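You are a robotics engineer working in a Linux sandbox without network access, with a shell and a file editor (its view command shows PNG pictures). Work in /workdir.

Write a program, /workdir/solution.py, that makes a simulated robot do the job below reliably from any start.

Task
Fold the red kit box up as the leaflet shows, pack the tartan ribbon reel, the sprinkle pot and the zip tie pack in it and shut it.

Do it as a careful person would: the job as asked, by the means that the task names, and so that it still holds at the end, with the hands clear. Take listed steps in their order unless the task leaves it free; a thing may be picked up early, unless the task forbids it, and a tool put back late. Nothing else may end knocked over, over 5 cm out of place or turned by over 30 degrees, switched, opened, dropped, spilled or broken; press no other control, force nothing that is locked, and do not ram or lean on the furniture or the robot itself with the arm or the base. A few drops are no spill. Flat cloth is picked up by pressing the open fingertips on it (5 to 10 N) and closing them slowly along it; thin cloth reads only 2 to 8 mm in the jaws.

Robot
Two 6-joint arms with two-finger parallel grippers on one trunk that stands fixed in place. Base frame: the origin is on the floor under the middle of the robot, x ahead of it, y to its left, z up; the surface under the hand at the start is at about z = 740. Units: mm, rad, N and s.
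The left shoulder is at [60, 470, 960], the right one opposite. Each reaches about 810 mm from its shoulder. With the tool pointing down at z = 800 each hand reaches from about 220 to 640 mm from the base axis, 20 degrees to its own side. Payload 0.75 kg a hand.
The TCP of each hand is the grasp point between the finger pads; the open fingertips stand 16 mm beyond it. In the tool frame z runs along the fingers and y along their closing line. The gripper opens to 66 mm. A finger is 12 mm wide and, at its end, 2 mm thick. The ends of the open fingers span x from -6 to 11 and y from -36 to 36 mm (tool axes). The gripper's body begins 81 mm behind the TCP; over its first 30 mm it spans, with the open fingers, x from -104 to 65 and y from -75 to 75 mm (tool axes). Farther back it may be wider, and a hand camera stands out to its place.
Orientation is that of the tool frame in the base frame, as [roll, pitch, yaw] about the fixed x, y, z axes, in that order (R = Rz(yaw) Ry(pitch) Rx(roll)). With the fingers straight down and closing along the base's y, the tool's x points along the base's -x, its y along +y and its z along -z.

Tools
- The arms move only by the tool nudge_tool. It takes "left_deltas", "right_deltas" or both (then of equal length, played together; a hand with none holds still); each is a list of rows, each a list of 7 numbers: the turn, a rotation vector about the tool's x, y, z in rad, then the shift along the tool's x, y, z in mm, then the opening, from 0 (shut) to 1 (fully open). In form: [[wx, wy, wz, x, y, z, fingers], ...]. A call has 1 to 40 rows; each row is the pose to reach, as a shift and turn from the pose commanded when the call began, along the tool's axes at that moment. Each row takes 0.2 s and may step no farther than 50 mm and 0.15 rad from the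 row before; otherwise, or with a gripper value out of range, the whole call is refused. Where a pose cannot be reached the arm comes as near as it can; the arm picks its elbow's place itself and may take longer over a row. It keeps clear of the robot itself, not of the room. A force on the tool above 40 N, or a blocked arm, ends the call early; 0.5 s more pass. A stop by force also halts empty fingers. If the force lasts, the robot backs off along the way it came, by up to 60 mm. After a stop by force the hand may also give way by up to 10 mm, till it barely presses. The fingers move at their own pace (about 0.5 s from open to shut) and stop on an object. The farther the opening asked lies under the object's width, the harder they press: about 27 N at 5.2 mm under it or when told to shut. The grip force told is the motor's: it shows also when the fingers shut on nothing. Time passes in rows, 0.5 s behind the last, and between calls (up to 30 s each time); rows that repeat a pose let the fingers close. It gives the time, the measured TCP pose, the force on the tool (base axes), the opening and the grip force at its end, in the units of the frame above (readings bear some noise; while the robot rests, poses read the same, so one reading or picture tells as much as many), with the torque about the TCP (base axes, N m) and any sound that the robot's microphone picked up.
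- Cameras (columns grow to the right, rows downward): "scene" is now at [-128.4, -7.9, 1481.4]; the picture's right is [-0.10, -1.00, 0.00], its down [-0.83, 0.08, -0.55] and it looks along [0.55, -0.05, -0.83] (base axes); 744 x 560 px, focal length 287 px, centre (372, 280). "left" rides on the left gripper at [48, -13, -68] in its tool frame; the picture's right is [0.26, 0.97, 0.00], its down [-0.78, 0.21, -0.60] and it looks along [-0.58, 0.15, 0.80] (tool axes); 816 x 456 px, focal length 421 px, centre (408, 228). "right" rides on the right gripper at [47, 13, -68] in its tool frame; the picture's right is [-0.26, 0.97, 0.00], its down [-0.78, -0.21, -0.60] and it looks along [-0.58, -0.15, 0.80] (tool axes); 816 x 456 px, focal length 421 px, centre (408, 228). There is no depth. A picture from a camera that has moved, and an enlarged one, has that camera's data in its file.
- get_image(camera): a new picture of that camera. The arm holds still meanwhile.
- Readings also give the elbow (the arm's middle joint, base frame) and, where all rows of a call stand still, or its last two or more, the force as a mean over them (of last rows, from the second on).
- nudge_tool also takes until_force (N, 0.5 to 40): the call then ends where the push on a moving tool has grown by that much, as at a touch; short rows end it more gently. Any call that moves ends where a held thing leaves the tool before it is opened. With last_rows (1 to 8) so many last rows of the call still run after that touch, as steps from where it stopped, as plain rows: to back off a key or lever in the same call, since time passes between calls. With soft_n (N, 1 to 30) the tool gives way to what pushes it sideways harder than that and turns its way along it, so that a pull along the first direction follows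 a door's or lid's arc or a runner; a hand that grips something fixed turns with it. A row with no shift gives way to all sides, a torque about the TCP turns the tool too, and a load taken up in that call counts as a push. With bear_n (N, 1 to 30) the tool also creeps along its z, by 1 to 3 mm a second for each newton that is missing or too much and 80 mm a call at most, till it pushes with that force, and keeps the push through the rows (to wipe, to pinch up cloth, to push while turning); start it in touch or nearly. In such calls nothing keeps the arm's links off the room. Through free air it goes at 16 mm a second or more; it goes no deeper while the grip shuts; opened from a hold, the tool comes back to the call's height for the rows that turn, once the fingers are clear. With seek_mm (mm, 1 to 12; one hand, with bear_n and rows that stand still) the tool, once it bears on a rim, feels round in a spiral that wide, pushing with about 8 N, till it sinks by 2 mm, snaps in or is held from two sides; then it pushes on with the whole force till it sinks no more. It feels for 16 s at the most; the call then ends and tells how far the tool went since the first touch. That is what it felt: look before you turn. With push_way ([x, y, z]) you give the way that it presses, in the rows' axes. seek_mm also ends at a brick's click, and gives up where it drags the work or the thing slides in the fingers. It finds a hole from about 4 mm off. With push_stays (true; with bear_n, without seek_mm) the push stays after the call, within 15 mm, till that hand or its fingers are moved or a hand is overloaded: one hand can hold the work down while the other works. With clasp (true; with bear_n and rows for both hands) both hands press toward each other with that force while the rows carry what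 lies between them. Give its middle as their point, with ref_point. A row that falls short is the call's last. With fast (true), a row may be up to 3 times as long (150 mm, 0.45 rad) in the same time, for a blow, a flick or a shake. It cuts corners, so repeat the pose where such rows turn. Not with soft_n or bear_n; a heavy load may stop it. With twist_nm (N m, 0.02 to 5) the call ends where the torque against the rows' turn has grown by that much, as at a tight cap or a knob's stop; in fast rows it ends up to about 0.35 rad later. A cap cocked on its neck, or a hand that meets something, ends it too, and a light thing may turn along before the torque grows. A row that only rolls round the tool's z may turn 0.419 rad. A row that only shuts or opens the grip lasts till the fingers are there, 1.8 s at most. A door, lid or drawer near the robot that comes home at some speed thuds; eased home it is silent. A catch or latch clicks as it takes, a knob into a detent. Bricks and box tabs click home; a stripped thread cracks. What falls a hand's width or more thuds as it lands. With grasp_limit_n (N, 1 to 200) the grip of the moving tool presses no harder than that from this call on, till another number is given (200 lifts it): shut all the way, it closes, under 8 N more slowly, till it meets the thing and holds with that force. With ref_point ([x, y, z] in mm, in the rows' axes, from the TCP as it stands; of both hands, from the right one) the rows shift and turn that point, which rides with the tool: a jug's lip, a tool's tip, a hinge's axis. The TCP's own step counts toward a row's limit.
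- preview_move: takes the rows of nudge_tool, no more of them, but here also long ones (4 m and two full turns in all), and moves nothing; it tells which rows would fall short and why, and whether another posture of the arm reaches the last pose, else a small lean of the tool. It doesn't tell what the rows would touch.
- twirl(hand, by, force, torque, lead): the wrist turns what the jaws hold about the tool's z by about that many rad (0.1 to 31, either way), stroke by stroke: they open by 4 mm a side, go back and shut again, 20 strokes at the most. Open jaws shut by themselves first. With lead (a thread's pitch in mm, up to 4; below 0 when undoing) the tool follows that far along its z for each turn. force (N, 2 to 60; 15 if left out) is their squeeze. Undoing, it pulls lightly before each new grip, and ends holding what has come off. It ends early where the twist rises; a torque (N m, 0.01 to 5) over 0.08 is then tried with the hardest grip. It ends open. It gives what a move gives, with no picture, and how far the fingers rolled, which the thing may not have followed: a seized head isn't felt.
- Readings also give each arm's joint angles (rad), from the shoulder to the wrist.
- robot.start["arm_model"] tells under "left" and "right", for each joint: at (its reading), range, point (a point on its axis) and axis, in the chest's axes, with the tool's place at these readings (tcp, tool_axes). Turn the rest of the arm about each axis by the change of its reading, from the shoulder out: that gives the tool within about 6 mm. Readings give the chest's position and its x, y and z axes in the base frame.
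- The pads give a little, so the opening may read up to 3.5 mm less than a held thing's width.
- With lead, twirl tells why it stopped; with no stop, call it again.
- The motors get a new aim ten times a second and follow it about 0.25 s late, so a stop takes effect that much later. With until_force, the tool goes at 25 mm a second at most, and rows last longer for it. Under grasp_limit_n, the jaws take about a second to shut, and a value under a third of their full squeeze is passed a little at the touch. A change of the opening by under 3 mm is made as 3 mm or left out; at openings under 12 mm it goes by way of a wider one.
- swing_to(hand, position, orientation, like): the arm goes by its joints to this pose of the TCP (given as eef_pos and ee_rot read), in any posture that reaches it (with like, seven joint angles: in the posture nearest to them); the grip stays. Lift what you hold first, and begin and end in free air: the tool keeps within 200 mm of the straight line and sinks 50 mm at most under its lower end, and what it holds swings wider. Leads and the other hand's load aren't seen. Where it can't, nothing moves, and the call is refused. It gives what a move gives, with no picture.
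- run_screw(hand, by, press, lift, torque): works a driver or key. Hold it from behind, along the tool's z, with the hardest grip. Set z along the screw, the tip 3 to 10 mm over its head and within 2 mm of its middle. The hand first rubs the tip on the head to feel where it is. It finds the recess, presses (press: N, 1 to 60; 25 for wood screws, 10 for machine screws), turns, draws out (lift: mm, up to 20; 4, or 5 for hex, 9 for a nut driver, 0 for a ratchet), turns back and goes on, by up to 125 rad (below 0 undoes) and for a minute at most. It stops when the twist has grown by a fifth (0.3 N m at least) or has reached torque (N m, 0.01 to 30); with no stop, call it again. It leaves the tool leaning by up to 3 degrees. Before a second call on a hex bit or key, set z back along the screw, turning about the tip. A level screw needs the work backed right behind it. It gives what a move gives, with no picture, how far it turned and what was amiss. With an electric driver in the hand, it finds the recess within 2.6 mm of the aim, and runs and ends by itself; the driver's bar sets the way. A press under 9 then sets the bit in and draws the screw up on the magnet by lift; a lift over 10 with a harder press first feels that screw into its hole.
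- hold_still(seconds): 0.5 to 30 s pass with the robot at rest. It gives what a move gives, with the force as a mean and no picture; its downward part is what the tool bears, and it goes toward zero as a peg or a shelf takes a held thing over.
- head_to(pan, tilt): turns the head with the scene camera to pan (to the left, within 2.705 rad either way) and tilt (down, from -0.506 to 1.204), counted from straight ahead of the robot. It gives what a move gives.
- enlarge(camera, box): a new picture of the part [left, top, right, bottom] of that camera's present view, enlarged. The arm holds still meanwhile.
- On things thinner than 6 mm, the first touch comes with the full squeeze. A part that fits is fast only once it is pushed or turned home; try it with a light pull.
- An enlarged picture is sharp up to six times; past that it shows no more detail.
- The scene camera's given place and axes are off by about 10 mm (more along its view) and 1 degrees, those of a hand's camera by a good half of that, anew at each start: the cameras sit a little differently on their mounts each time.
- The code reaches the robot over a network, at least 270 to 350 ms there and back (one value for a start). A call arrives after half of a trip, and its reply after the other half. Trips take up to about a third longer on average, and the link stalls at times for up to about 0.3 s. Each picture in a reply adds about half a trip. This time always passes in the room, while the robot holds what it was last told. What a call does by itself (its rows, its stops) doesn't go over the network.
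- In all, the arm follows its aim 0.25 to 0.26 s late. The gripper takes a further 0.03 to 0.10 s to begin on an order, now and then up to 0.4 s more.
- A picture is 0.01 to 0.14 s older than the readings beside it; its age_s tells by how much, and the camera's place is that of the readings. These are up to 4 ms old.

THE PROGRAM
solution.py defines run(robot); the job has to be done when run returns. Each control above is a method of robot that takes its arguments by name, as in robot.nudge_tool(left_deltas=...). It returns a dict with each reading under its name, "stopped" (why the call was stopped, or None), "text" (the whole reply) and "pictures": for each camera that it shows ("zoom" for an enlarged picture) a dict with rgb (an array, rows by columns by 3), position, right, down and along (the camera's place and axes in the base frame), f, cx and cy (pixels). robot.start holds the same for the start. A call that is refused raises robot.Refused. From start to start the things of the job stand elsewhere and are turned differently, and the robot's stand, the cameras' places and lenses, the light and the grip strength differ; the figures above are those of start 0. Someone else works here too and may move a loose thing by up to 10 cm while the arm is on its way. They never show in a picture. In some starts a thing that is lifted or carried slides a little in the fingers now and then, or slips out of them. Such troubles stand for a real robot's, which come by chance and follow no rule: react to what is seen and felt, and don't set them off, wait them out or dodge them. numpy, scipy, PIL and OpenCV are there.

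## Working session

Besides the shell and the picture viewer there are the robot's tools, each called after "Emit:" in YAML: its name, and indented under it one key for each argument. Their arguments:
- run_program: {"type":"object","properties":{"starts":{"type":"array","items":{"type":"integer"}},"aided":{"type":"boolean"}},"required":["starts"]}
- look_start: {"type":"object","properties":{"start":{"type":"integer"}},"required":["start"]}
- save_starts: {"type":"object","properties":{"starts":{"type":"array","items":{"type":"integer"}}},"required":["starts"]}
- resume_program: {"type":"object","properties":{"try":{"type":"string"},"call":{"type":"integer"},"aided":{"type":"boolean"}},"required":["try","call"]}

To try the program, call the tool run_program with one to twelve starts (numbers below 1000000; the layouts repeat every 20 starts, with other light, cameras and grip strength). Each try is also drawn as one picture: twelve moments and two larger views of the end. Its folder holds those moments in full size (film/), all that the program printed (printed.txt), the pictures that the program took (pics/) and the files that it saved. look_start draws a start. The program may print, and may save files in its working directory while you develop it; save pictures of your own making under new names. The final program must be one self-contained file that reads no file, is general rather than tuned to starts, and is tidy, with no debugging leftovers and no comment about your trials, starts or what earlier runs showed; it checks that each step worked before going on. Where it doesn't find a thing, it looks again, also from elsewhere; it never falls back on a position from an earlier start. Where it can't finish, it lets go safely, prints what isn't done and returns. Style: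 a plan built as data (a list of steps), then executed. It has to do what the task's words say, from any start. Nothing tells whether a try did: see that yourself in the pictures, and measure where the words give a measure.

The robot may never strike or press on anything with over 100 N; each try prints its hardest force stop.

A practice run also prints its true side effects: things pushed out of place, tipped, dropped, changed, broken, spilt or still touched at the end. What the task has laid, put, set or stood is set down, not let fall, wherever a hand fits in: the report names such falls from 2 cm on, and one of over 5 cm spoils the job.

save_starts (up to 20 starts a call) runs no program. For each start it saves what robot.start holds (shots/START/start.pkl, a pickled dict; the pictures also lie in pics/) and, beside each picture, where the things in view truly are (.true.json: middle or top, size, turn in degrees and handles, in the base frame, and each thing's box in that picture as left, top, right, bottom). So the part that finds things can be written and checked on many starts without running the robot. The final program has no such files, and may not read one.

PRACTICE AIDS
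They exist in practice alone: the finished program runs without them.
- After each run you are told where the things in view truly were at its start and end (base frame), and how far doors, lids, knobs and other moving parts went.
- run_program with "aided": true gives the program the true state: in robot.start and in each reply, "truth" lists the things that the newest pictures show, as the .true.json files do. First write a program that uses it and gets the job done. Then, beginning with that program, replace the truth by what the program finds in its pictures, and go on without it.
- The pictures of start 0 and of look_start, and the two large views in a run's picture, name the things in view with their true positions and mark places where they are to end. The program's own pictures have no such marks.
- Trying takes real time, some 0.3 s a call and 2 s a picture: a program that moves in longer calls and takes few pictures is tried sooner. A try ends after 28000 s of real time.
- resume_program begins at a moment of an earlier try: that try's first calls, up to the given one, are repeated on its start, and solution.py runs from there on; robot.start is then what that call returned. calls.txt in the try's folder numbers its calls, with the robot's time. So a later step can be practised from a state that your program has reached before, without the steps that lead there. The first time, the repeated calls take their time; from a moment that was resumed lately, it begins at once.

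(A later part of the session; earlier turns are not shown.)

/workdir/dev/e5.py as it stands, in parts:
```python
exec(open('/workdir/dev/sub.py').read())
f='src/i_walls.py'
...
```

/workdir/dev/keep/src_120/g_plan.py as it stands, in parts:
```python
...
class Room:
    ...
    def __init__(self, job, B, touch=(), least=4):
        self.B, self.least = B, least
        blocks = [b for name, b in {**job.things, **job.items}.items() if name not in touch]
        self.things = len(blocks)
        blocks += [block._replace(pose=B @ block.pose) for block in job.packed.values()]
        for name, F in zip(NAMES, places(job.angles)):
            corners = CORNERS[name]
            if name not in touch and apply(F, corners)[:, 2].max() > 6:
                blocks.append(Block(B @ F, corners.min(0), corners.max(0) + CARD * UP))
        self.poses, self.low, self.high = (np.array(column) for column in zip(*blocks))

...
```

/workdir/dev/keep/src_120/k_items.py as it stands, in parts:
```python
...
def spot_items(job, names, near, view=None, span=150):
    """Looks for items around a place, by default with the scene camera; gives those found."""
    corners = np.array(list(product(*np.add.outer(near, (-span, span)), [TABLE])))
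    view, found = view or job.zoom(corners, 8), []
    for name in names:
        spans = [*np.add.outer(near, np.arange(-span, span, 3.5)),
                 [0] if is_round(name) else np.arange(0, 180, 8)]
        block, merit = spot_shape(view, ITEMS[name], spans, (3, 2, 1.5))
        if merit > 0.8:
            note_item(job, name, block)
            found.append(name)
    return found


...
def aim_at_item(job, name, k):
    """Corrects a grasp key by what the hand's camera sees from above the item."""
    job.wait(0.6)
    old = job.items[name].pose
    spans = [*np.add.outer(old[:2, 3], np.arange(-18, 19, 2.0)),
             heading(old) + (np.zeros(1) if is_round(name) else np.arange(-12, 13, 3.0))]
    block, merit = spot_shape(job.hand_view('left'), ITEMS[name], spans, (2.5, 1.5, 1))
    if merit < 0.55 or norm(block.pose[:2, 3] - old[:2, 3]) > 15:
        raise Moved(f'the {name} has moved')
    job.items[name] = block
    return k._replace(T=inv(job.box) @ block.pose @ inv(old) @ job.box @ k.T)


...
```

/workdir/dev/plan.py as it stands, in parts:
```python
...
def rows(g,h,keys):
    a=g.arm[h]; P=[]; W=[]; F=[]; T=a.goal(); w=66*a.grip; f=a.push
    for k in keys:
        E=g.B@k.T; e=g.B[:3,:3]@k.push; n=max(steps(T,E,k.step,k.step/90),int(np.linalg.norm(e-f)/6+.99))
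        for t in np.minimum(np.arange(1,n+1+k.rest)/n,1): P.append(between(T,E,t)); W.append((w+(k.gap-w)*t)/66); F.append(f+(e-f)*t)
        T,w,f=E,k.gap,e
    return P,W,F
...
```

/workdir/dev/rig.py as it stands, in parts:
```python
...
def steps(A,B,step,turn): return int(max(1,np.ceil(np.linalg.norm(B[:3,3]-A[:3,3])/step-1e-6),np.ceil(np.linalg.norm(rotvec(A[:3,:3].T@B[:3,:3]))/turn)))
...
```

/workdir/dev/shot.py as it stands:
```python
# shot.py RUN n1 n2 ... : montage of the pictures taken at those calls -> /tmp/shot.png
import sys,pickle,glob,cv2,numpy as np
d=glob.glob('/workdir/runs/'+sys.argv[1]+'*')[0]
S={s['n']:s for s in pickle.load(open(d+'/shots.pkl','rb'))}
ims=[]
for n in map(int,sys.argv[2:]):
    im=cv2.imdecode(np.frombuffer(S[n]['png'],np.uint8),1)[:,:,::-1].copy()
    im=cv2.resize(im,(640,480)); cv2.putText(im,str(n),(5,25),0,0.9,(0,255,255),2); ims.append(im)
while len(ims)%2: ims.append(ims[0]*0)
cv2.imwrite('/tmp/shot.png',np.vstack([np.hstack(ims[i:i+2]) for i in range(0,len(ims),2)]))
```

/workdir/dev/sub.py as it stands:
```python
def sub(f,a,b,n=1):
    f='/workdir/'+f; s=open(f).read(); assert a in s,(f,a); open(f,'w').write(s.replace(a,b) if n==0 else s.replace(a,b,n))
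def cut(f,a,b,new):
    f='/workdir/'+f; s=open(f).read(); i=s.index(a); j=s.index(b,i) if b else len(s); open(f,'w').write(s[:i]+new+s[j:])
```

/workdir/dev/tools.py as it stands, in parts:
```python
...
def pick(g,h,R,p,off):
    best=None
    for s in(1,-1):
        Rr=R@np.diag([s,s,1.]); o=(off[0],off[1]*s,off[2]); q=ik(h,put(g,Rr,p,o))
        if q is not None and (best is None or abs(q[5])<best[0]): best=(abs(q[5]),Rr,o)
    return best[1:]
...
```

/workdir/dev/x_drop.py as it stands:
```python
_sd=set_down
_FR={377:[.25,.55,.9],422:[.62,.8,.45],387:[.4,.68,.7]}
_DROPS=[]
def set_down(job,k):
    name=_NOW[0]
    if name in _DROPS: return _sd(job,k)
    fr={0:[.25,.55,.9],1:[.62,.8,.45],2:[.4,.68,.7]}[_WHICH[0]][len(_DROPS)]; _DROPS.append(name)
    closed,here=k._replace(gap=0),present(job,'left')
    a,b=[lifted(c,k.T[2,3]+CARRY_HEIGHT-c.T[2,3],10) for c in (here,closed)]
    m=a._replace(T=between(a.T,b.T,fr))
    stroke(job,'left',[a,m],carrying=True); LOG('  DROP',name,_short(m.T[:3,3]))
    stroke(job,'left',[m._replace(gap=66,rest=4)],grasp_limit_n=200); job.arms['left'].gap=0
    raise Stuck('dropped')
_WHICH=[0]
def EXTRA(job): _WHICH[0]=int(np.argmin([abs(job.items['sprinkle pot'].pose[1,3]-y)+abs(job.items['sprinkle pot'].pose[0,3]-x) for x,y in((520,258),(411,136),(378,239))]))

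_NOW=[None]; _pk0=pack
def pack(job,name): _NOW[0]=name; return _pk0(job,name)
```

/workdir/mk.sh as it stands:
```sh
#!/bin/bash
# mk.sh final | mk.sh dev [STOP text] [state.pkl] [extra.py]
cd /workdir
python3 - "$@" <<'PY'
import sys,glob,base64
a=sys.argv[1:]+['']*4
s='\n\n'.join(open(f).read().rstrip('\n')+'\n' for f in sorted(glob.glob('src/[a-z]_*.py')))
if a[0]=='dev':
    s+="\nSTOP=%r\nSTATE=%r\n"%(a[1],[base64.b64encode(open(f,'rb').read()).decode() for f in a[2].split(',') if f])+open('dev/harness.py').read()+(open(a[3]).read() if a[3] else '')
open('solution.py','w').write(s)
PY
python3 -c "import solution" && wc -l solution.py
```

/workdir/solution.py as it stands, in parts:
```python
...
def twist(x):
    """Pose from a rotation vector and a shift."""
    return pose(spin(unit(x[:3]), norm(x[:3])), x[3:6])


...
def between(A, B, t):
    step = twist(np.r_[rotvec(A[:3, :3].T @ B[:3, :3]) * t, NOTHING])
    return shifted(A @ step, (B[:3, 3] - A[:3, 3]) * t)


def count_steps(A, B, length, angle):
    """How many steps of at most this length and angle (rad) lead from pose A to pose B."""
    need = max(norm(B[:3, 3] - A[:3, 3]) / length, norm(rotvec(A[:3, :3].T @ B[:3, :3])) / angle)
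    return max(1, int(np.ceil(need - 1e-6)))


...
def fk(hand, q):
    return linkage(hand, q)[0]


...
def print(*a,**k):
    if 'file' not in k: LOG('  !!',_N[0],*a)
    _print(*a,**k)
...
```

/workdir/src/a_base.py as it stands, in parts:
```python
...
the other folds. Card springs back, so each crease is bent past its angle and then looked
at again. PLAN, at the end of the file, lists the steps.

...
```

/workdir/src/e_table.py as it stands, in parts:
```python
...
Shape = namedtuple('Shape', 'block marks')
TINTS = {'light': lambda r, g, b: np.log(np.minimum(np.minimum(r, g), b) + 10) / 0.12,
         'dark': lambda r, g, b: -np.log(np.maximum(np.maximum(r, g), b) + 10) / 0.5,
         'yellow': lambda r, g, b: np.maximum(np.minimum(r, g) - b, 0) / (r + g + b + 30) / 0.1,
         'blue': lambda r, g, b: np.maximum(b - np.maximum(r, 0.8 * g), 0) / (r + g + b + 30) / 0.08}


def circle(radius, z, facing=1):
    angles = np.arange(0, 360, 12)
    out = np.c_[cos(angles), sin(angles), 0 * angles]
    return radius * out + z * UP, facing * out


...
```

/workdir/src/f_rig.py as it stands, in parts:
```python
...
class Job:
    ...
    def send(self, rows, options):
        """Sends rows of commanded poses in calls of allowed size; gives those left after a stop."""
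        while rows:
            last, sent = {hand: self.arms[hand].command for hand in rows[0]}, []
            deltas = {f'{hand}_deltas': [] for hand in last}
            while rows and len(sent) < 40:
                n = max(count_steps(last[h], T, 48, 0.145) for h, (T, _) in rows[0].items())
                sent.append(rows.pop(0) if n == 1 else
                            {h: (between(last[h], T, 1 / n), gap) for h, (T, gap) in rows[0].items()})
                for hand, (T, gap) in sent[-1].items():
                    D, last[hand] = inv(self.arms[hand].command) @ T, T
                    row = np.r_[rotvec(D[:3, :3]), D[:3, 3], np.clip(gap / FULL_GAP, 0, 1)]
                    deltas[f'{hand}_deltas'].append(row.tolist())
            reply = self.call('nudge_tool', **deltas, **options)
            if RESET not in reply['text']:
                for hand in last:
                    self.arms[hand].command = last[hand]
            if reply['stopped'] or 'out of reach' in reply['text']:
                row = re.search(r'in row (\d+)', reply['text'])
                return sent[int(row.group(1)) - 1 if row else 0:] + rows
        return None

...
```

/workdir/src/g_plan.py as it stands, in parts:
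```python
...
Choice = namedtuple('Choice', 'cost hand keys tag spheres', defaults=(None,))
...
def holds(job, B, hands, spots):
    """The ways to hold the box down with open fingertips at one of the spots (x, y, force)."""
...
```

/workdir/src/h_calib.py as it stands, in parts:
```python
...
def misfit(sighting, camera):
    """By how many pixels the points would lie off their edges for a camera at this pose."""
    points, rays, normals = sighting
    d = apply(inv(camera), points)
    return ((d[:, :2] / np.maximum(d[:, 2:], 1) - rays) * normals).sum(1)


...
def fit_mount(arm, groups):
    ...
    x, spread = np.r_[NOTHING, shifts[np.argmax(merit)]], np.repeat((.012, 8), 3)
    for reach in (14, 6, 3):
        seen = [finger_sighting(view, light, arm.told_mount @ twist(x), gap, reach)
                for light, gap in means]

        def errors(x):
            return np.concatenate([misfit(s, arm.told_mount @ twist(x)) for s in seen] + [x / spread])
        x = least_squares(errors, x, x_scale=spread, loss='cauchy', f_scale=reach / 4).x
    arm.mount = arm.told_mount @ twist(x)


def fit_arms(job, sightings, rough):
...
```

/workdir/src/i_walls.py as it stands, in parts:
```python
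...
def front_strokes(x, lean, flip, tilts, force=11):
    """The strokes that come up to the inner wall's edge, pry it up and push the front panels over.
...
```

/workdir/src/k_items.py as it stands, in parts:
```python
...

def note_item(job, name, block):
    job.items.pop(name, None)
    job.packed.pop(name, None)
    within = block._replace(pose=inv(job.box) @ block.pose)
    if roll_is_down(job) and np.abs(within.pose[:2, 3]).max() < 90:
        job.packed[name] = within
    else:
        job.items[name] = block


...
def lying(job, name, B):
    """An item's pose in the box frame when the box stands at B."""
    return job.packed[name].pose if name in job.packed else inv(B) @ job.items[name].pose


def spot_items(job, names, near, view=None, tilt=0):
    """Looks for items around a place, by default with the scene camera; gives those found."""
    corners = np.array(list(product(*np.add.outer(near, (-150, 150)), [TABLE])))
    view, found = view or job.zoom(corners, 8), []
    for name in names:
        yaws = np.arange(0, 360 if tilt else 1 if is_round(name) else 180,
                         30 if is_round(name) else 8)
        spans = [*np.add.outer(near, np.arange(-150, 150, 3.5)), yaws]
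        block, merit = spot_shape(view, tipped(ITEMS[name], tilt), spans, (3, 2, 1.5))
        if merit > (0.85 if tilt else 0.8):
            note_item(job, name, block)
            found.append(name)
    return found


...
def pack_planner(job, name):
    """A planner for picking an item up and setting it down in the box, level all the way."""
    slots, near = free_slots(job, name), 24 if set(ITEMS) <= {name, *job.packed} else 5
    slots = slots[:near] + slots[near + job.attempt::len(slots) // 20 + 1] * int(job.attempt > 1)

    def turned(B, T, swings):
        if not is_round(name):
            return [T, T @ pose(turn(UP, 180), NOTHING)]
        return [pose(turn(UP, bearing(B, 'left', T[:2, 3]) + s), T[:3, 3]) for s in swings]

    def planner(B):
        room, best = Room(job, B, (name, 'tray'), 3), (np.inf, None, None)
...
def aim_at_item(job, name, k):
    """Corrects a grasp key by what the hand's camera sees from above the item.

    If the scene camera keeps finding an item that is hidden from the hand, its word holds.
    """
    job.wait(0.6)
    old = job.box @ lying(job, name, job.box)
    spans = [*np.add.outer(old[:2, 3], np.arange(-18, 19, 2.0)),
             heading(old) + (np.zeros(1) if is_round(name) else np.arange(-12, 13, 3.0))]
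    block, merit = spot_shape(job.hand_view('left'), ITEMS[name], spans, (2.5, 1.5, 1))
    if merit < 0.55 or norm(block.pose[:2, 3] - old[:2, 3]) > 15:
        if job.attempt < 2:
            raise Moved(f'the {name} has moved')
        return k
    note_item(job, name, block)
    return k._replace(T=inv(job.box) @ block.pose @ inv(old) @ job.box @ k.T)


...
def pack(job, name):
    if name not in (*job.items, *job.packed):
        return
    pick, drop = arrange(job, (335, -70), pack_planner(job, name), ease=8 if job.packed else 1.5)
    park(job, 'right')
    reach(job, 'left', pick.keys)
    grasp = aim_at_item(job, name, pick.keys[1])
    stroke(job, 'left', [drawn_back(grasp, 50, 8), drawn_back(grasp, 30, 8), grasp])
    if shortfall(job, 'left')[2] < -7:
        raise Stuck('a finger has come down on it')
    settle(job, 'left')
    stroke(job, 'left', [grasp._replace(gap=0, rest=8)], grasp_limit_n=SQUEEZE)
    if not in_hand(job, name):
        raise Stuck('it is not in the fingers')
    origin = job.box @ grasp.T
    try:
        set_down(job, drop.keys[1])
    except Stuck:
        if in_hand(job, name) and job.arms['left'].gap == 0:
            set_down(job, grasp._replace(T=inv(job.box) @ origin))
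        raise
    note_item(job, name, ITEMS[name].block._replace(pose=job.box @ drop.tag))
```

Emit:
resume_program:
  try: "120_start140"
  call: 305
  aided: true

```text
start 140: the program ran to its end; ended at 1106 s after 122 calls; force stops 0; side effects: trim ribbon was dropped, not set down; tartan ribbon reel was let fall 6 cm into its place; picture: runs/124_start140/film.png
truly, at the start (base frame, mm): red kit box middle [321.0, -69.0, 741.0], turned 160.0 degrees; tartan ribbon reel middle [605.0, 260.0, 756.0], turned 91.0 degrees; red kit box inside top [321.0, -71.0, 743.0], turned 160.0 degrees; sprinkle pot middle [520.0, 258.0, 757.0], turned 91.0 degrees; zip tie pack middle [435.0, 256.0, 754.0], turned 91.0 degrees; towel middle [430.0, 433.0, 761.0], its own corners [[564.0, 447.0, 742.0], [491.0, 495.0, 741.0], [295.0, 369.0, 763.0], [421.0, 448.0, 783.0]], 21% lying open; trims tray middle [515.0, 258.0, 746.0], turned 91.0 degrees; red kit box right side middle [206.0, -28.0, 741.0], turned to 0.0 degrees (shut 90.0, open 0.0); red kit box inner wall middle [383.0, 105.0, 741.0], turned to 0.0 degrees (shut 90.0, open 0.0); red kit box back wall middle [279.0, -189.0, 741.0], turned to -0.0 degrees (shut 90.0, open 0.0); red kit box front wall middle [364.0, 51.0, 741.0], turned to -0.0 degrees (shut 90.0, open 0.0); red kit box wall top middle [374.0, 78.0, 741.0], turned to -0.0 degrees (shut 90.0, open 0.0); red kit box left side middle [436.0, -110.0, 741.0], turned to 0.0 degrees (shut 90.0, open 0.0); red kit box right front ear middle [249.0, 92.0, 741.0], turned to -0.0 degrees (shut 90.0, open 0.0); red kit box left back ear middle [394.0, -229.0, 741.0], turned to 0.0 degrees (shut 90.0, open 0.0); red kit box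 left front ear middle [479.0, 10.0, 741.0], turned to -0.0 degrees (shut 90.0, open 0.0)
truly, at the end (base frame, mm): red kit box middle [341.0, -72.0, 741.0], turned -176.0 degrees; tartan ribbon reel middle [546.0, 156.0, 759.0], turned 80.0 degrees; red kit box inside top [341.0, -73.0, 743.0], turned -176.0 degrees; sprinkle pot middle [520.0, 258.0, 757.0], turned 91.0 degrees; zip tie pack middle [435.0, 256.0, 754.0], turned 91.0 degrees; red kit box lid flap middle [361.0, -384.0, 889.0], turned to 50.8 degrees (shut 90.0, open 0.0); towel middle [430.0, 433.0, 761.0], its own corners [[564.0, 447.0, 742.0], [491.0, 495.0, 741.0], [295.0, 369.0, 763.0], [421.0, 448.0, 783.0]], 21% lying open; red t-shirt middle [474.0, -703.0, 772.0], its own corners (two of the hem, then the upper outer ends) [[470.0, -624.0, 741.0], [478.0, -696.0, 741.0], [376.0, -752.0, 741.0], [551.0, -648.0, 741.0]], the middle of its top edge [451.0, -787.0, 745.0], 21% lying open; red kit box right lid wing middle [264.0, -298.0, 836.0], turned to 92.9 degrees (shut 90.0, open 0.0); red kit box lid middle [355.0, -300.0, 817.0], turned to 3.6 degrees (shut 90.0, open 0.0); red kit box left lid wing middle [446.0, -286.0, 836.0], turned to 93.4 degrees (shut 90.0, open 0.0); trims tray middle [515.0, 258.0, 746.0], turned 91.0 degrees; red kit box back wall middle [349.0, -196.0, 754.0], turned to 28.3 degrees (shut 90.0, open 0.0)
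truly, parts that move: red kit box right side turns from 90 (shut) to 0 (open) degrees: 0 at the start, 0 to 90 on the way, 90 at the end; red kit box inner wall turns from 90 (shut) to 0 (open) degrees: 0 at the start, 0 to 89.9 on the way, 89.9 at the end; red kit box back wall turns from 90 (shut) to 0 (open) degrees: -0 at the start, -0 to 28.3 on the way, 28.3 at the end; red kit box front wall turns from 90 (shut) to 0 (open) degrees: -0 at the start, -0 to 89.4 on the way, 89.4 at the end; red kit box wall top turns from 90 (shut) to 0 (open) degrees: -0 at the start, -0 to 89.3 on the way, 89.3 at the end; red kit box left side turns from 90 (shut) to 0 (open) degrees: 0 at the start, 0 to 91.5 on the way, 91.5 at the end; red kit box right front ear turns from 90 (shut) to 0 (open) degrees: -0 at the start, -0 to 89.6 on the way, 89.6 at the end; red kit box left back ear turns from 90 (shut) to 0 (open) degrees: 0 at the start, 0 to 92.4 on the way, 92.4 at the end
Trying to pack the tartan ribbon reel: dropped.
After trying to pack the tartan ribbon reel: the tartan ribbon reel is not to be seen.
After trying to pack the tartan ribbon reel: the tartan ribbon reel is not to be seen.
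Trying to pack the tartan ribbon reel: it is not in the fingers.
After trying to pack the tartan ribbon reel: the tartan ribbon reel is not to be seen.
Trying to pack the tartan ribbon reel: it is not in the fingers.
After trying to pack the tartan ribbon reel: the tartan ribbon reel is not to be seen.
Trying to pack the tartan ribbon reel: it is not in the fingers.
NOT DONE pack the tartan ribbon reel
```

Emit:
resume_program:
  try: "120_start141"
  call: 348
  aided: true

```text
start 141: the program ran to its end; ended at 1309 s after 81 calls; force stops 0; side effects: trim sprinkles was dropped, not set down; sprinkle pot was let fall 6 cm into its place; picture: runs/125_start141/film.png
truly, at the start (base frame, mm): red kit box middle [410.0, -230.0, 741.0], turned 165.0 degrees; tartan ribbon reel middle [326.0, 133.0, 756.0], turned -88.0 degrees; red kit box inside top [410.0, -231.0, 743.0], turned 165.0 degrees; sprinkle pot middle [411.0, 136.0, 757.0], turned -88.0 degrees; zip tie pack middle [496.0, 140.0, 754.0], turned -88.0 degrees; trims tray middle [416.0, 137.0, 746.0], turned -88.0 degrees; red kit box right side middle [292.0, -199.0, 741.0], turned to 0.0 degrees (shut 90.0, open 0.0); red kit box front wall middle [442.0, -107.0, 741.0], turned to -0.0 degrees (shut 90.0, open 0.0); red kit box right front ear middle [324.0, -76.0, 741.0], turned to -0.0 degrees (shut 90.0, open 0.0); red kit box wall top middle [449.0, -79.0, 741.0], turned to -0.0 degrees (shut 90.0, open 0.0); red kit box back wall middle [378.0, -353.0, 741.0], turned to -0.0 degrees (shut 90.0, open 0.0); red kit box right back ear middle [260.0, -322.0, 741.0], turned to 0.0 degrees (shut 90.0, open 0.0); red kit box left side middle [528.0, -261.0, 741.0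], turned to 0.0 degrees (shut 90.0, open 0.0); red kit box inner wall middle [456.0, -51.0, 741.0], turned to 0.0 degrees (shut 90.0, open 0.0); red kit box left front ear middle [560.0, -137.0, 741.0], turned to -0.0 degrees (shut 90.0, open 0.0); towel middle [480.0, 333.0, 761.0], its own corners [[614.0, 348.0, 742.0], [541.0, 395.0, 741.0], [345.0, 269.0, 763.0], [470.0, 348.0, 783.0]], 21% lying open
truly, at the end (base frame, mm): red kit box middle [333.0, -69.0, 741.0], turned -176.0 degrees; tartan ribbon reel middle [331.0, -68.0, 755.0], turned -106.0 degrees; red kit box inside top [333.0, -71.0, 743.0], turned -176.0 degrees; sprinkle pot middle [392.0, -59.0, 756.0], turned -130.0 degrees; zip tie pack middle [496.0, 140.0, 754.0], turned -88.0 degrees; red kit box lid flap middle [353.0, -368.0, 906.0], turned to 50.5 degrees (shut 90.0, open 0.0); red kit box lid middle [348.0, -291.0, 827.0], turned to 6.2 degrees (shut 90.0, open 0.0); towel middle [480.0, 333.0, 761.0], its own corners [[614.0, 348.0, 742.0], [541.0, 395.0, 741.0], [345.0, 269.0, 763.0], [470.0, 348.0, 783.0]], 21% lying open; red kit box right lid wing middle [256.0, -288.0, 845.0], turned to 93.6 degrees (shut 90.0, open 0.0); red kit box left lid wing middle [438.0, -276.0, 845.0], turned to 92.4 degrees (shut 90.0, open 0.0); red t-shirt middle [525.0, -803.0, 772.0], its own corners (two of the hem, then the upper outer ends) [[520.0, -724.0, 741.0], [528.0, -796.0, 741.0], [426.0, -852.0, 741.0], [602.0, -748.0, 741.0]], the middle of its top edge [502.0, -887.0, 745.0], 21% lying open; trims tray middle [416.0, 137.0, 746.0], turned -88.0 degrees; red kit box back wall middle [341.0, -193.0, 755.0], turned to 31.2 degrees (shut 90.0, open 0.0)
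truly, parts that move: red kit box right side turns from 90 (shut) to 0 (open) degrees: 0 at the start, 0 to 90 on the way, 90 at the end; red kit box front wall turns from 90 (shut) to 0 (open) degrees: -0 at the start, -0 to 89.4 on the way, 89.4 at the end; red kit box right front ear turns from 90 (shut) to 0 (open) degrees: -0 at the start, -0 to 89.6 on the way, 89.6 at the end; red kit box wall top turns from 90 (shut) to 0 (open) degrees: -0 at the start, -0 to 90.3 on the way, 90.3 at the end; red kit box back wall turns from 90 (shut) to 0 (open) degrees: -0 at the start, -0 to 31.9 on the way, 31.2 at the end; red kit box right back ear turns from 90 (shut) to 0 (open) degrees: 0 at the start, 0 to 91.5 on the way, 91.5 at the end; red kit box left side turns from 90 (shut) to 0 (open) degrees: 0 at the start, 0 to 90.4 on the way, 90.4 at the end; red kit box inner wall turns from 90 (shut) to 0 (open) degrees: 0 at the start, 0 to 88.9 on the way, 88.9 at the end
Trying to pack the tartan ribbon reel: dropped.
Trying to pack the sprinkle pot: dropped.
Trying to pack the zip tie pack: the hands find no postures for it.
Trying to pack the zip tie pack: the hands find no postures for it.
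Trying to pack the zip tie pack: the hands find no postures for it.
Trying to pack the zip tie pack: the hands find no postures for it.
Trying to pack the zip tie pack: the hands find no postures for it.
NOT DONE pack the zip tie pack
```

```bash
cd /workdir && cut -c1-150 runs/124_start140/log.txt | grep -v "merit 0\.[0-5]" | head -40;  cut -c1-150 runs/125_start141/log.txt | grep -v "merit 0\.[0-5]" | head -24
```

```text
PACK THE TARTAN RIBBON REEL try 0 call 306 t 904
  slide 306 371 -69 181.6 -> 335 -70 181.6 ['r(0,30)']
  look 311 371 -69 181.5 err -6.3 -0.2 -0.1 wt=84/89 iw?96/90
  look 315 340 -73 183.2 err -6.2 -0.1 -0.0 wt=84/89 iw?96/90 l=9/4
  look 317 335 -71 183.4 err -6.2 -0.1 -0.1 wt=84/89 iw?96/90 l=9/4
  plan 318 l 2.2 None l 0.7 (-32,42) cpu 1.5
  spot 322 tartan 600 261 360.0 merit 0.86 err -5.2 0.6 yaw 0 tilt 0
  DROP tartan ribbon reel (-219,-226.1,98.1)
  !! 326 Trying to pack the tartan ribbon reel: dropped.
  look 331 335 -72 183.6 err -5.9 -0.2 0.1 wt=84/89 iw?96/90 l=9/4
  spot 332 tartan 542 153 0.0 merit 0.67 err -4.4 -3.1 yaw 0 tilt 15
  spot 334 tartan 415 376 0.0 merit 0.60 err -130.7 220.0 yaw 0 tilt 15
  spot 339 tartan 540 151 0.0 merit 0.63 err -5.6 -5.1 yaw 0 tilt 15
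  spot 342 tartan 547 153 293.3 merit 0.83 err 1.1 -3.1 yaw 0 tilt 15
  !! 343 After trying to pack the tartan ribbon reel: the tartan ribbon reel is not to be seen.
PACK THE TARTAN RIBBON REEL try 1 call 343 t 968
  plan 343 l 2.2 None l 0.8 (-32,42) cpu 0.2
  look 348 335 -72 183.5 err -5.9 -0.2 0.1 wt=84/89 iw?96/90 l=9/4
  spot 349 tartan 542 153 0.0 merit 0.66 err -4.4 -3.1 yaw 0 tilt 15
  spot 356 tartan 540 151 0.0 merit 0.63 err -5.6 -5.1 yaw 0 tilt 15
  spot 359 tartan 547 153 293.3 merit 0.83 err 0.7 -2.7 yaw 0 tilt 15
  !! 360 After trying to pack the tartan ribbon reel: the tartan ribbon reel is not to be seen.
PACK THE TARTAN RIBBON REEL try 2 call 360 t 988
  plan 360 l 2.2 None l 0.8 (-32,42) cpu 0.3
  !! 365 Trying to pack the tartan ribbon reel: it is not in the fingers.
  look 370 335 -72 183.5 err -5.9 -0.2 0.1 wt=84/89 iw?96/90 l=9/4
  spot 371 tartan 542 153 0.0 merit 0.66 err -4.4 -3.1 yaw 0 tilt 15
  spot 378 tartan 542 153 0.0 merit 0.65 err -4.4 -3.2 yaw 0 tilt 15
  spot 381 tartan 547 153 293.3 merit 0.83 err 1.1 -3.1 yaw 0 tilt 15
  spot 382 tartan 270 -207 220.0 merit 0.66 err -276.2 -362.9 yaw 0 tilt 15
  !! 382 After trying to pack the tartan ribbon reel: the tartan ribbon reel is not to be seen.
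PACK THE TARTAN RIBBON REEL try 3 call 382 t 1024
  plan 382 l 2.2 None l 0.8 (-32,42) cpu 0.3
  !! 387 Trying to pack the tartan ribbon reel: it is not in the fingers.
  look 392 335 -72 183.6 err -5.9 -0.2 0.1 wt=84/89 iw?96/90 l=9/4
  spot 393 tartan 542 153 0.0 merit 0.67 err -4.4 -3.1 yaw 0 tilt 15
  spot 400 tartan 540 151 0.0 merit 0.63 err -5.6 -5.1 yaw 0 tilt 15
  spot 403 tartan 547 153 293.3 merit 0.84 err 1.1 -3.1 yaw 0 tilt 15
  spot 404 tartan 270 -207 220.0 merit 0.68 err -276.2 -362.9 yaw 0 tilt 15
  !! 404 After trying to pack the tartan ribbon reel: the tartan ribbon reel is not to be seen.
PACK THE TARTAN RIBBON REEL try 0 call 349 t 1021
  slide 349 379 -79 181.0 -> 335 -70 181.0 ['r(0,30)']
  look 354 378 -79 181.0 err 2.0 -1.2 -0.8 wt=84/90 iw?96/89
  look 358 342 -73 182.7 err 2.3 -0.9 -0.7 wt=84/90 iw?96/89
  look 360 336 -70 183.0 err 2.3 -0.9 -0.7 wt=84/90 iw?96/89
  plan 361 l 1.1 None l 2.1 (-32,34) cpu 1.4
  spot 365 tartan 329 134 360.0 merit 0.74 err 3.0 1.1 yaw 0 tilt 0
  DROP tartan ribbon reel (-20.6,-57,98.4)
  !! 369 Trying to pack the tartan ribbon reel: dropped.
  look 374 335 -70 183.2 err 2.2 -0.8 -0.4 wt=84/90 iw?96/89
  spot 375 tartan 354 -10 0.0 merit 0.98 err 3.0 -1.4 yaw 0 tilt 0
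PACK THE TARTAN RIBBON REEL try 1 call 375 t 1087
  plan 375 l 4.7 None l 1.9 (-24,42) cpu 0.1
  look 380 335 -70 183.2 err 2.2 -0.8 -0.4 wt=84/90 iw?96/89
  spot 381 tartan 354 -10 0.0 merit 0.98 err 2.7 -1.4 yaw 0 tilt 0
PACK THE TARTAN RIBBON REEL try 2 call 381 t 1099
  plan 381 l 0.7 None l 5.0 (0,2) cpu 0.2
  look 388 335 -69 183.2 err 2.5 -0.2 -0.5 wt=84/90 iw?96/89
  look 392 336 -70 183.2 err 2.4 -0.9 -0.7 wt=84/90 iw?96/89
  spot 393 tartan 334 -69 0.0 merit 0.96 err 2.7 -1.1 yaw 0 tilt 0
PACK THE SPRINKLE POT try 0 call 393 t 1130
  plan 393 l 2.1 None l 7.9 (-52,41) cpu 1.8
  spot 396 sprink 413 135 360.0 merit 0.98 err 1.6 -1.0 yaw 0 tilt 0
  DROP sprinkle pot (-57.5,-8.3,98.6)
```

```bash
cd /workdir && python3 - <<'E'
exec(open('dev/sub.py').read())
f='src/k_items.py'
sub(f,"        if merit > (0.85 if tilt else 0.8):","        if merit > 0.8:")
sub(f,"* int(job.attempt > 1)","* int(job.attempt > 2)")
sub(f,"    grasp = aim_at_item(job, name, pick.keys[1])\n","    grasp = pick.keys[1] if name in job.packed else aim_at_item(job, name, pick.keys[1])\n")
sub(f,"    If the scene camera keeps finding an item that is hidden from the hand, its word holds.","    An item that this camera twice fails to make out is taken where the scene camera saw it.")
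sub(f,"    old = job.box @ lying(job, name, job.box)\n","    old = job.items[name].pose\n")
sub(f,"    note_item(job, name, block)\n    return k._replace","    job.items[name] = block\n    return k._replace")
E
./mk.sh dev "" runs/120_start140/state_305.pkl,runs/120_start141/state_348.pkl,runs/120_start147/state_315.pkl dev/x_drop.py
```

```text
2540 solution.py
```

Emit:
resume_program:
  try: "120_start140"
  call: 305
  aided: true

```text
start 140: the program ran to its end; ended at 1189 s after 123 calls; force stops 0; side effects: trim ties was dropped, not set down; zip tie pack was let fall 6 cm into its place; picture: runs/126_start140/film.png
truly, at the start (base frame, mm): red kit box middle [321.0, -69.0, 741.0], turned 160.0 degrees; tartan ribbon reel middle [605.0, 260.0, 756.0], turned 91.0 degrees; red kit box inside top [321.0, -71.0, 743.0], turned 160.0 degrees; sprinkle pot middle [520.0, 258.0, 757.0], turned 91.0 degrees; zip tie pack middle [435.0, 256.0, 754.0], turned 91.0 degrees; towel middle [430.0, 433.0, 761.0], its own corners [[564.0, 447.0, 742.0], [491.0, 495.0, 741.0], [295.0, 369.0, 763.0], [421.0, 448.0, 783.0]], 21% lying open; trims tray middle [515.0, 258.0, 746.0], turned 91.0 degrees; red kit box right side middle [206.0, -28.0, 741.0], turned to 0.0 degrees (shut 90.0, open 0.0); red kit box inner wall middle [383.0, 105.0, 741.0], turned to 0.0 degrees (shut 90.0, open 0.0); red kit box back wall middle [279.0, -189.0, 741.0], turned to -0.0 degrees (shut 90.0, open 0.0); red kit box front wall middle [364.0, 51.0, 741.0], turned to -0.0 degrees (shut 90.0, open 0.0); red kit box wall top middle [374.0, 78.0, 741.0], turned to -0.0 degrees (shut 90.0, open 0.0); red kit box left side middle [436.0, -110.0, 741.0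], turned to 0.0 degrees (shut 90.0, open 0.0); red kit box right front ear middle [249.0, 92.0, 741.0], turned to -0.0 degrees (shut 90.0, open 0.0); red kit box left back ear middle [394.0, -229.0, 741.0], turned to 0.0 degrees (shut 90.0, open 0.0); red kit box left front ear middle [479.0, 10.0, 741.0], turned to -0.0 degrees (shut 90.0, open 0.0)
truly, at the end (base frame, mm): red kit box middle [341.0, -71.0, 741.0], turned -177.0 degrees; tartan ribbon reel middle [370.0, -107.0, 755.0], turned 15.0 degrees; red kit box inside top [341.0, -72.0, 743.0], turned -177.0 degrees; sprinkle pot middle [369.0, -40.0, 756.0], turned 103.0 degrees; zip tie pack middle [315.0, -44.0, 753.0], turned 93.0 degrees; red kit box lid flap middle [359.0, -383.0, 888.0], turned to 50.8 degrees (shut 90.0, open 0.0); towel middle [430.0, 433.0, 761.0], its own corners [[564.0, 447.0, 742.0], [491.0, 495.0, 741.0], [295.0, 369.0, 763.0], [421.0, 448.0, 783.0]], 21% lying open; red t-shirt middle [474.0, -703.0, 772.0], its own corners (two of the hem, then the upper outer ends) [[470.0, -624.0, 741.0], [478.0, -696.0, 741.0], [376.0, -752.0, 741.0], [551.0, -648.0, 741.0]], the middle of its top edge [451.0, -787.0, 745.0], 21% lying open; red kit box right lid wing middle [263.0, -297.0, 836.0], turned to 92.9 degrees (shut 90.0, open 0.0); red kit box lid middle [355.0, -299.0, 817.0], turned to 3.6 degrees (shut 90.0, open 0.0); red kit box left lid wing middle [445.0, -286.0, 836.0], turned to 93.4 degrees (shut 90.0, open 0.0); trims tray middle [515.0, 258.0, 746.0], turned 91.0 degrees; red kit box back wall middle [348.0, -195.0, 754.0], turned to 28.2 degrees (shut 90.0, open 0.0)
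truly, parts that move: red kit box right side turns from 90 (shut) to 0 (open) degrees: 0 at the start, 0 to 90 on the way, 90 at the end; red kit box inner wall turns from 90 (shut) to 0 (open) degrees: 0 at the start, 0 to 89.9 on the way, 89.9 at the end; red kit box back wall turns from 90 (shut) to 0 (open) degrees: -0 at the start, -0 to 28.2 on the way, 28.2 at the end; red kit box front wall turns from 90 (shut) to 0 (open) degrees: -0 at the start, -0 to 89.4 on the way, 89.4 at the end; red kit box wall top turns from 90 (shut) to 0 (open) degrees: -0 at the start, -0 to 89.3 on the way, 89.3 at the end; red kit box left side turns from 90 (shut) to 0 (open) degrees: 0 at the start, 0 to 91.5 on the way, 91.5 at the end; red kit box right front ear turns from 90 (shut) to 0 (open) degrees: -0 at the start, -0 to 89.6 on the way, 89.6 at the end; red kit box left back ear turns from 90 (shut) to 0 (open) degrees: 0 at the start, 0 to 92.4 on the way, 92.4 at the end
Trying to pack the tartan ribbon reel: dropped.
Trying to pack the sprinkle pot: dropped.
Trying to pack the zip tie pack: dropped.
Trying to pack the zip tie pack: the hands find no postures for it.
Trying to pack the zip tie pack: the hands find no postures for it.
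Trying to pack the zip tie pack: the hands find no postures for it.
Trying to pack the zip tie pack: the hands find no postures for it.
NOT DONE pack the zip tie pack
```

Emit:
resume_program:
  try: "120_start141"
  call: 348
  aided: true

```text
start 141: the program ran to its end; ended at 1376 s after 174 calls; force stops 0; side effects: none; picture: runs/127_start141/film.png
truly, at the start (base frame, mm): red kit box middle [410.0, -230.0, 741.0], turned 165.0 degrees; tartan ribbon reel middle [326.0, 133.0, 756.0], turned -88.0 degrees; red kit box inside top [410.0, -231.0, 743.0], turned 165.0 degrees; sprinkle pot middle [411.0, 136.0, 757.0], turned -88.0 degrees; zip tie pack middle [496.0, 140.0, 754.0], turned -88.0 degrees; trims tray middle [416.0, 137.0, 746.0], turned -88.0 degrees; red kit box right side middle [292.0, -199.0, 741.0], turned to 0.0 degrees (shut 90.0, open 0.0); red kit box front wall middle [442.0, -107.0, 741.0], turned to -0.0 degrees (shut 90.0, open 0.0); red kit box right front ear middle [324.0, -76.0, 741.0], turned to -0.0 degrees (shut 90.0, open 0.0); red kit box wall top middle [449.0, -79.0, 741.0], turned to -0.0 degrees (shut 90.0, open 0.0); red kit box back wall middle [378.0, -353.0, 741.0], turned to -0.0 degrees (shut 90.0, open 0.0); red kit box right back ear middle [260.0, -322.0, 741.0], turned to 0.0 degrees (shut 90.0, open 0.0); red kit box left side middle [528.0, -261.0, 741.0], turned to 0.0 degrees (shut 90.0, open 0.0); red kit box inner wall middle [456.0, -51.0, 741.0], turned to 0.0 degrees (shut 90.0, open 0.0); red kit box left front ear middle [560.0, -137.0, 741.0], turned to -0.0 degrees (shut 90.0, open 0.0); towel middle [480.0, 333.0, 761.0], its own corners [[614.0, 348.0, 742.0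], [541.0, 395.0, 741.0], [345.0, 269.0, 763.0], [470.0, 348.0, 783.0]], 21% lying open
truly, at the end (base frame, mm): red kit box middle [325.0, -83.0, 741.0], turned -180.0 degrees; tartan ribbon reel middle [357.0, -115.0, 755.0], turned -109.0 degrees; red kit box inside top [325.0, -85.0, 743.0], turned -180.0 degrees; sprinkle pot middle [292.0, -70.0, 756.0], turned -109.0 degrees; zip tie pack middle [383.0, -29.0, 781.0], turned -108.0 degrees; red kit box lid flap middle [328.0, -423.0, 840.0], turned to 50.3 degrees (shut 90.0, open 0.0); red kit box lid middle [327.0, -325.0, 787.0], turned to 5.6 degrees (shut 90.0, open 0.0); towel middle [480.0, 333.0, 761.0], its own corners [[614.0, 348.0, 742.0], [541.0, 395.0, 741.0], [345.0, 269.0, 763.0], [470.0, 348.0, 783.0]], 21% lying open; red kit box left lid wing middle [418.0, -321.0, 807.0], turned to 92.2 degrees (shut 90.0, open 0.0); red kit box right lid wing middle [236.0, -322.0, 807.0], turned to 93.5 degrees (shut 90.0, open 0.0); red t-shirt middle [525.0, -803.0, 772.0], its own corners (two of the hem, then the upper outer ends) [[520.0, -724.0, 741.0], [528.0, -796.0, 741.0], [426.0, -852.0, 741.0], [602.0, -748.0, 741.0]], the middle of its top edge [502.0, -887.0, 745.0], 21% lying open; red kit box back wall middle [326.0, -210.0, 748.0], turned to 14.3 degrees (shut 90.0, open 0.0); trims tray middle [420.0, 137.0, 746.0], turned -89.0 degrees; red kit box right back ear middle [257.0, -188.0, 767.0], turned to 77.2 degrees (shut 90.0, open 0.0)
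truly, parts that move: red kit box right side turns from 90 (shut) to 0 (open) degrees: 0 at the start, 0 to 90 on the way, 89.2 at the end; red kit box front wall turns from 90 (shut) to 0 (open) degrees: -0 at the start, -0 to 89.5 on the way, 89.4 at the end; red kit box right front ear turns from 90 (shut) to 0 (open) degrees: -0 at the start, -0 to 89.6 on the way, 89.6 at the end; red kit box wall top turns from 90 (shut) to 0 (open) degrees: -0 at the start, -0 to 90.4 on the way, 90.3 at the end; red kit box back wall turns from 90 (shut) to 0 (open) degrees: -0 at the start, -0 to 31.9 on the way, 14.3 at the end; red kit box right back ear turns from 90 (shut) to 0 (open) degrees: 0 at the start, 0 to 91.5 on the way, 77.2 at the end; red kit box left side turns from 90 (shut) to 0 (open) degrees: 0 at the start, 0 to 90.4 on the way, 89.2 at the end; red kit box inner wall turns from 90 (shut) to 0 (open) degrees: 0 at the start, 0 to 88.9 on the way, 88.9 at the end
Trying to pack the tartan ribbon reel: dropped.
Trying to pack the sprinkle pot: dropped.
Trying to pack the zip tie pack: dropped.
After trying to pack the zip tie pack: the zip tie pack is not to be seen.
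After trying to pack the zip tie pack: the zip tie pack is not to be seen.
Trying to pack the zip tie pack: it is not in the fingers.
Trying to pack the zip tie pack: the box is not to be seen.
After trying to pack the zip tie pack: the box cannot be made out.
Trying to pack the zip tie pack: it is not in the fingers.
After trying to pack the zip tie pack: the box cannot be made out.
NOT DONE pack the zip tie pack
```

```bash
cd /workdir && cut -c1-150 runs/127_start141/log.txt | grep -v "merit 0\.[0-5]" | sed -n '/ZIP/,$p' | head -50
```

```text
PACK THE ZIP TIE PACK try 0 call 408 t 1178
  plan 408 l 0.3 None l 3.8 (41,8) cpu 0.1
  spot 411 zip ti 497 136 91.2 merit 0.75 err 1.4 -3.6 yaw -1 tilt 0
  DROP zip tie pack (-75.7,-104.9,95.9)
  !! 415 Trying to pack the zip tie pack: dropped.
  look 420 337 -70 183.1 err 2.2 -0.2 -0.5 wt?84/90 iw?96/89
  spot 421 zip ti 433 60 124.4 merit 0.79 err 28.9 -3.7 yaw 30 tilt 38
  spot 422 zip ti 432 62 124.4 merit 0.80 err 28.4 -2.0 yaw 30 tilt 38
  spot 424 zip ti 432 62 124.4 merit 0.80 err 28.4 -2.2 yaw 30 tilt 38
  spot 428 zip ti 432 60 124.4 merit 0.79 err 28.3 -3.7 yaw 30 tilt 38
  spot 431 zip ti 434 65 302.2 merit 0.60 err 30.1 1.4 yaw 28 tilt 38
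  spot 432 zip ti 434 65 302.2 merit 0.61 err 30.3 1.5 yaw 28 tilt 38
  !! 432 After trying to pack the zip tie pack: the zip tie pack is not to be seen.
PACK THE ZIP TIE PACK try 1 call 432 t 1210
  plan 432 l 0.3 None l 3.7 (41,8) cpu 0.1
  look 437 337 -70 183.1 err 2.2 -0.2 -0.5 wt?84/90 iw?96/89
  spot 438 zip ti 433 60 124.4 merit 0.79 err 28.9 -3.7 yaw 30 tilt 38
  spot 439 zip ti 432 62 124.4 merit 0.79 err 28.4 -2.1 yaw 30 tilt 38
  spot 441 zip ti 432 62 124.4 merit 0.80 err 28.4 -2.2 yaw 30 tilt 38
  spot 445 zip ti 432 62 124.4 merit 0.79 err 28.3 -2.2 yaw 30 tilt 38
  spot 448 zip ti 434 65 302.2 merit 0.60 err 30.1 1.4 yaw 28 tilt 38
  spot 449 zip ti 434 65 302.2 merit 0.61 err 30.4 1.4 yaw 28 tilt 38
  !! 449 After trying to pack the zip tie pack: the zip tie pack is not to be seen.
PACK THE ZIP TIE PACK try 2 call 449 t 1240
  plan 449 l 0.3 None l 3.7 (41,8) cpu 0.1
  !! 454 Trying to pack the zip tie pack: it is not in the fingers.
  look 459 337 -70 183.1 err 2.2 -0.2 -0.5 wt?84/90 iw?96/89
  spot 460 zip ti 433 60 124.4 merit 0.79 err 28.9 -3.7 yaw 30 tilt 38
  spot 461 zip ti 432 62 124.4 merit 0.79 err 28.0 -2.0 yaw 30 tilt 38
  spot 463 zip ti 432 62 124.4 merit 0.80 err 28.4 -2.2 yaw 30 tilt 38
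PACK THE ZIP TIE PACK try 3 call 463 t 1284
  slide 463 337 -70 183.1 -> 335 -106 180.0 ['l(-55,-65)', 'r(55,65)']
  look 466 338 -65 183.5 err 2.6 0.0 -0.5 wt?84/90 iw?96/89
  look 473 FAILED the box is not to be seen
  !! 473 Trying to pack the zip tie pack: the box is not to be seen.
  look 483 FAILED the box is not to be seen
  look 487 FAILED the box is not to be seen
  look 491 FAILED the box is not to be seen
  look 495 FAILED the box is not to be seen
  !! 495 After trying to pack the zip tie pack: the box cannot be made out.
PACK THE ZIP TIE PACK try 4 call 495 t 1326
  plan 495 l 1.8 None l 3.7 (41,8) cpu 0.1
  !! 500 Trying to pack the zip tie pack: it is not in the fingers.
  look 508 FAILED the box is not to be seen
  look 512 FAILED the box is not to be seen
  look 516 FAILED the box is not to be seen
  look 520 FAILED the box is not to be seen
  !! 520 After trying to pack the zip tie pack: the box cannot be made out.
  !! 520 NOT DONE pack the zip tie pack
END 522 t 1376 cpu 39
```

```bash
cd /workdir && for d in runs/107_* runs/120_*; do awk -v d=$(basename $d) '/^[A-Z][A-Z]/{s=$1" "$2" "$3" "$4} /slide/{ if (s !~ /SIDE/) print d, s, $0}' $d/log.txt; done | grep "65)" | cut -c1-150; grep -E "^46[4-9] |^47[0-3] " runs/127_start141/detail.txt | cut -c1-220; python3 dev/shot.py 127_start141 466 473 >/dev/null 2>&1
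```

```text
107_start137 TUCK THE INNER WALL   slide 238 342 -164 182.0 -> 360 -90 180.0 ['l(0,-65)', 'r(-55,230)']
120_start141 LIFT THE LID OFF   slide 285 361 -103 182.4 -> 380 -78 180.0 ['l(55,-65)', 'r(-55,230)']
120_start148 PACK THE TARTAN RIBBON   slide 330 370 -146 183.3 -> 305 -130 180.0 ['l(0,-30)', 'r(0,65)']
464 nudg t1295 | l18 at -58 -56 29 short 1 -5 -6 push 0 0 0 F -0 5 7 gap 0 grip 25.8
465 nudg t1299 | r15 at 54 59 201 short 0 1 3 push 0 0 0 F 6 7 -1 gap 0 grip 25.9
467 nudg t1302 | r8 at 56 66 22 short -1 -1 1 push 0 0 0 F -2 -3 3 gap 0 grip 26.0
468 nudg t1304 | l6 at -58 -53 13 short 0 -8 -9 push 0 0 -11 F -8 19 20 gap 0 grip 26.4 | r6 at 55 61 2 short -0 -1 2 push 0 0 -11 F -1 1 19 gap 0 grip 25.8
469 nudg t1306 | l4 at -56 -19 4 short 0 3 -0 push 0 0 -11 F 8 -17 13 gap 0 grip 25.6 | r4 at 66 98 2 short -3 -0 1 push 0 0 -11 F -6 -10 -0 gap 0 grip 26.2
```

```bash
cd /workdir && python3 - <<'E'
exec(open('dev/sub.py').read())
sub('src/a_base.py',"at again. PLAN, at the end of the file, lists the steps.","at again. make_plan, at the end of the file, lists the steps, and execute carries them out.")
E
./mk.sh final; awk 'length>100{print FILENAME":"FNR": "$0}' src/*.py; python3 - <<'E'
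import ast,re,collections
s=open('/workdir/solution.py').read(); t=ast.parse(s)
names=[]
for n in ast.walk(t):
    if isinstance(n,(ast.FunctionDef,ast.ClassDef)): names.append(n.name)
for n in t.body:
    if isinstance(n,ast.Assign):
        for x in ast.walk(n):
            if isinstance(x,ast.Name) and isinstance(x.ctx,ast.Store): names.append(x.id)
for n in sorted(set(names)):
    if len(re.findall(r'\b%s\b'%n,s))<2: print('unused',n)
# unused locals / args
for f in ast.walk(t):
    if isinstance(f,ast.FunctionDef):
        st={x.id for x in ast.walk(f) if isinstance(x,ast.Name) and isinstance(x.ctx,ast.Store)}|{a.arg for a in f.args.args}
        ld={x.id for x in ast.walk(f) if isinstance(x,ast.Name) and isinstance(x.ctx,ast.Load)}
        u=st-ld-{'_','self'}
        if u: print(f.name,u)
E
grep -n "print(" solution.py; grep -nE "truth|open\(|pickle|start [0-9]" solution.py
```

```text
2402 solution.py
src/e_table.py:11:          'blue': lambda r, g, b: np.maximum(b - np.maximum(r, 0.8 * g), 0) / (r + g + b + 30) / 0.08}
src/f_rig.py:144:                             {h: (between(last[h], T, 1 / n), gap) for h, (T, gap) in rows[0].items()})
src/g_plan.py:57:         blocks += [b._replace(pose=B @ b.pose) for name, b in job.packed.items() if name not in touch]
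src/g_plan.py:146:                 n = max(np.abs(b - a).max() / 0.11, count_steps(fk(hand, a), fk(hand, b), 38, 0.125))
src/h_calib.py:74:             return np.concatenate([misfit(s, arm.told_mount @ twist(x)) for s in seen] + [x / spread])
src/i_walls.py:228:     work = [Choice((lean / 4) ** 2 + (x / 60) ** 2 + (tilts[0] != liked) * (0.5 + job.attempt), 'left',
unused run
2121:def footprint(name, T):
2128:    return block_distance(footprint(name, T), INSIDE.low, INSIDE.high).max()
2214:        block_distance(apply(inv(block.pose), footprint(name, T)), block.low, block.high).min() > 5
2369:            print(f'Trying to {step.text}: {trouble}.')
2374:        print(f'After trying to {step.text}: {trouble}.')
2400:            print(f'Parking the hands: {trouble}.')
2401:        print('Not done: ' + '; '.join(step.text for step in undone)
```

```bash
cd /workdir && python3 - <<'E'
exec(open('dev/sub.py').read())
cut('src/e_table.py',"TINTS = {","def circle(",'''TINTS = {
    'light': lambda r, g, b: np.log(np.minimum(np.minimum(r, g), b) + 10) / 0.12,
    'dark': lambda r, g, b: -np.log(np.maximum(np.maximum(r, g), b) + 10) / 0.5,
    'yellow': lambda r, g, b: np.maximum(np.minimum(r, g) - b, 0) / (r + g + b + 30) / 0.1,
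    'blue': lambda r, g, b: np.maximum(b - np.maximum(r, 0.8 * g), 0) / (r + g + b + 30) / 0.08}


''')
sub('src/f_rig.py','''                sent.append(rows.pop(0) if n == 1 else
                            {h: (between(last[h], T, 1 / n), gap) for h, (T, gap) in rows[0].items()})
''','''                sent.append(rows.pop(0) if n == 1 else {h: (between(last[h], T, 1 / n), gap)
                                                        for h, (T, gap) in rows[0].items()})
''')
sub('src/g_plan.py','''        blocks += [b._replace(pose=B @ b.pose) for name, b in job.packed.items() if name not in touch]
''','''        blocks += [block._replace(pose=B @ block.pose)
                   for name, block in job.packed.items() if name not in touch]
''')
sub('src/g_plan.py','''                n = max(np.abs(b - a).max() / 0.11, count_steps(fk(hand, a), fk(hand, b), 38, 0.125))
''','''                n = max(np.abs(b - a).max() / 0.11,
                        count_steps(fk(hand, a), fk(hand, b), 38, 0.125))
''')
sub('src/h_calib.py','''            return np.concatenate([misfit(s, arm.told_mount @ twist(x)) for s in seen] + [x / spread])
''','''            mount = arm.told_mount @ twist(x)
            return np.concatenate([misfit(s, mount) for s in seen] + [x / spread])
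''')
sub('src/i_walls.py','''    work = [Choice((lean / 4) ** 2 + (x / 60) ** 2 + (tilts[0] != liked) * (0.5 + job.attempt), 'left',
                   sum(front_strokes(x, lean, flip, tilts), []), (x, lean, flip, tilts))
''','''    work = [Choice((lean / 4) ** 2 + (x / 60) ** 2 + (tilts[0] != liked) * (0.5 + job.attempt),
                   'left', sum(front_strokes(x, lean, flip, tilts), []), (x, lean, flip, tilts))
''')
E
./mk.sh final; awk 'length>100{print FILENAME":"FNR": "$0}' src/*.py; rm -rf dev/keep/src_128; cp -r src dev/keep/src_128; cp solution.py dev/keep/solution_128.py; df -h /workdir | tail -1; du -sh runs; free -m | head -2
```

```text
2406 solution.py
/dev/vda        252G  8.6G   73G  11% /
7.1G	runs
               total        used        free      shared  buff/cache   available
Mem:            3984         402        3269          13         545        3582
```

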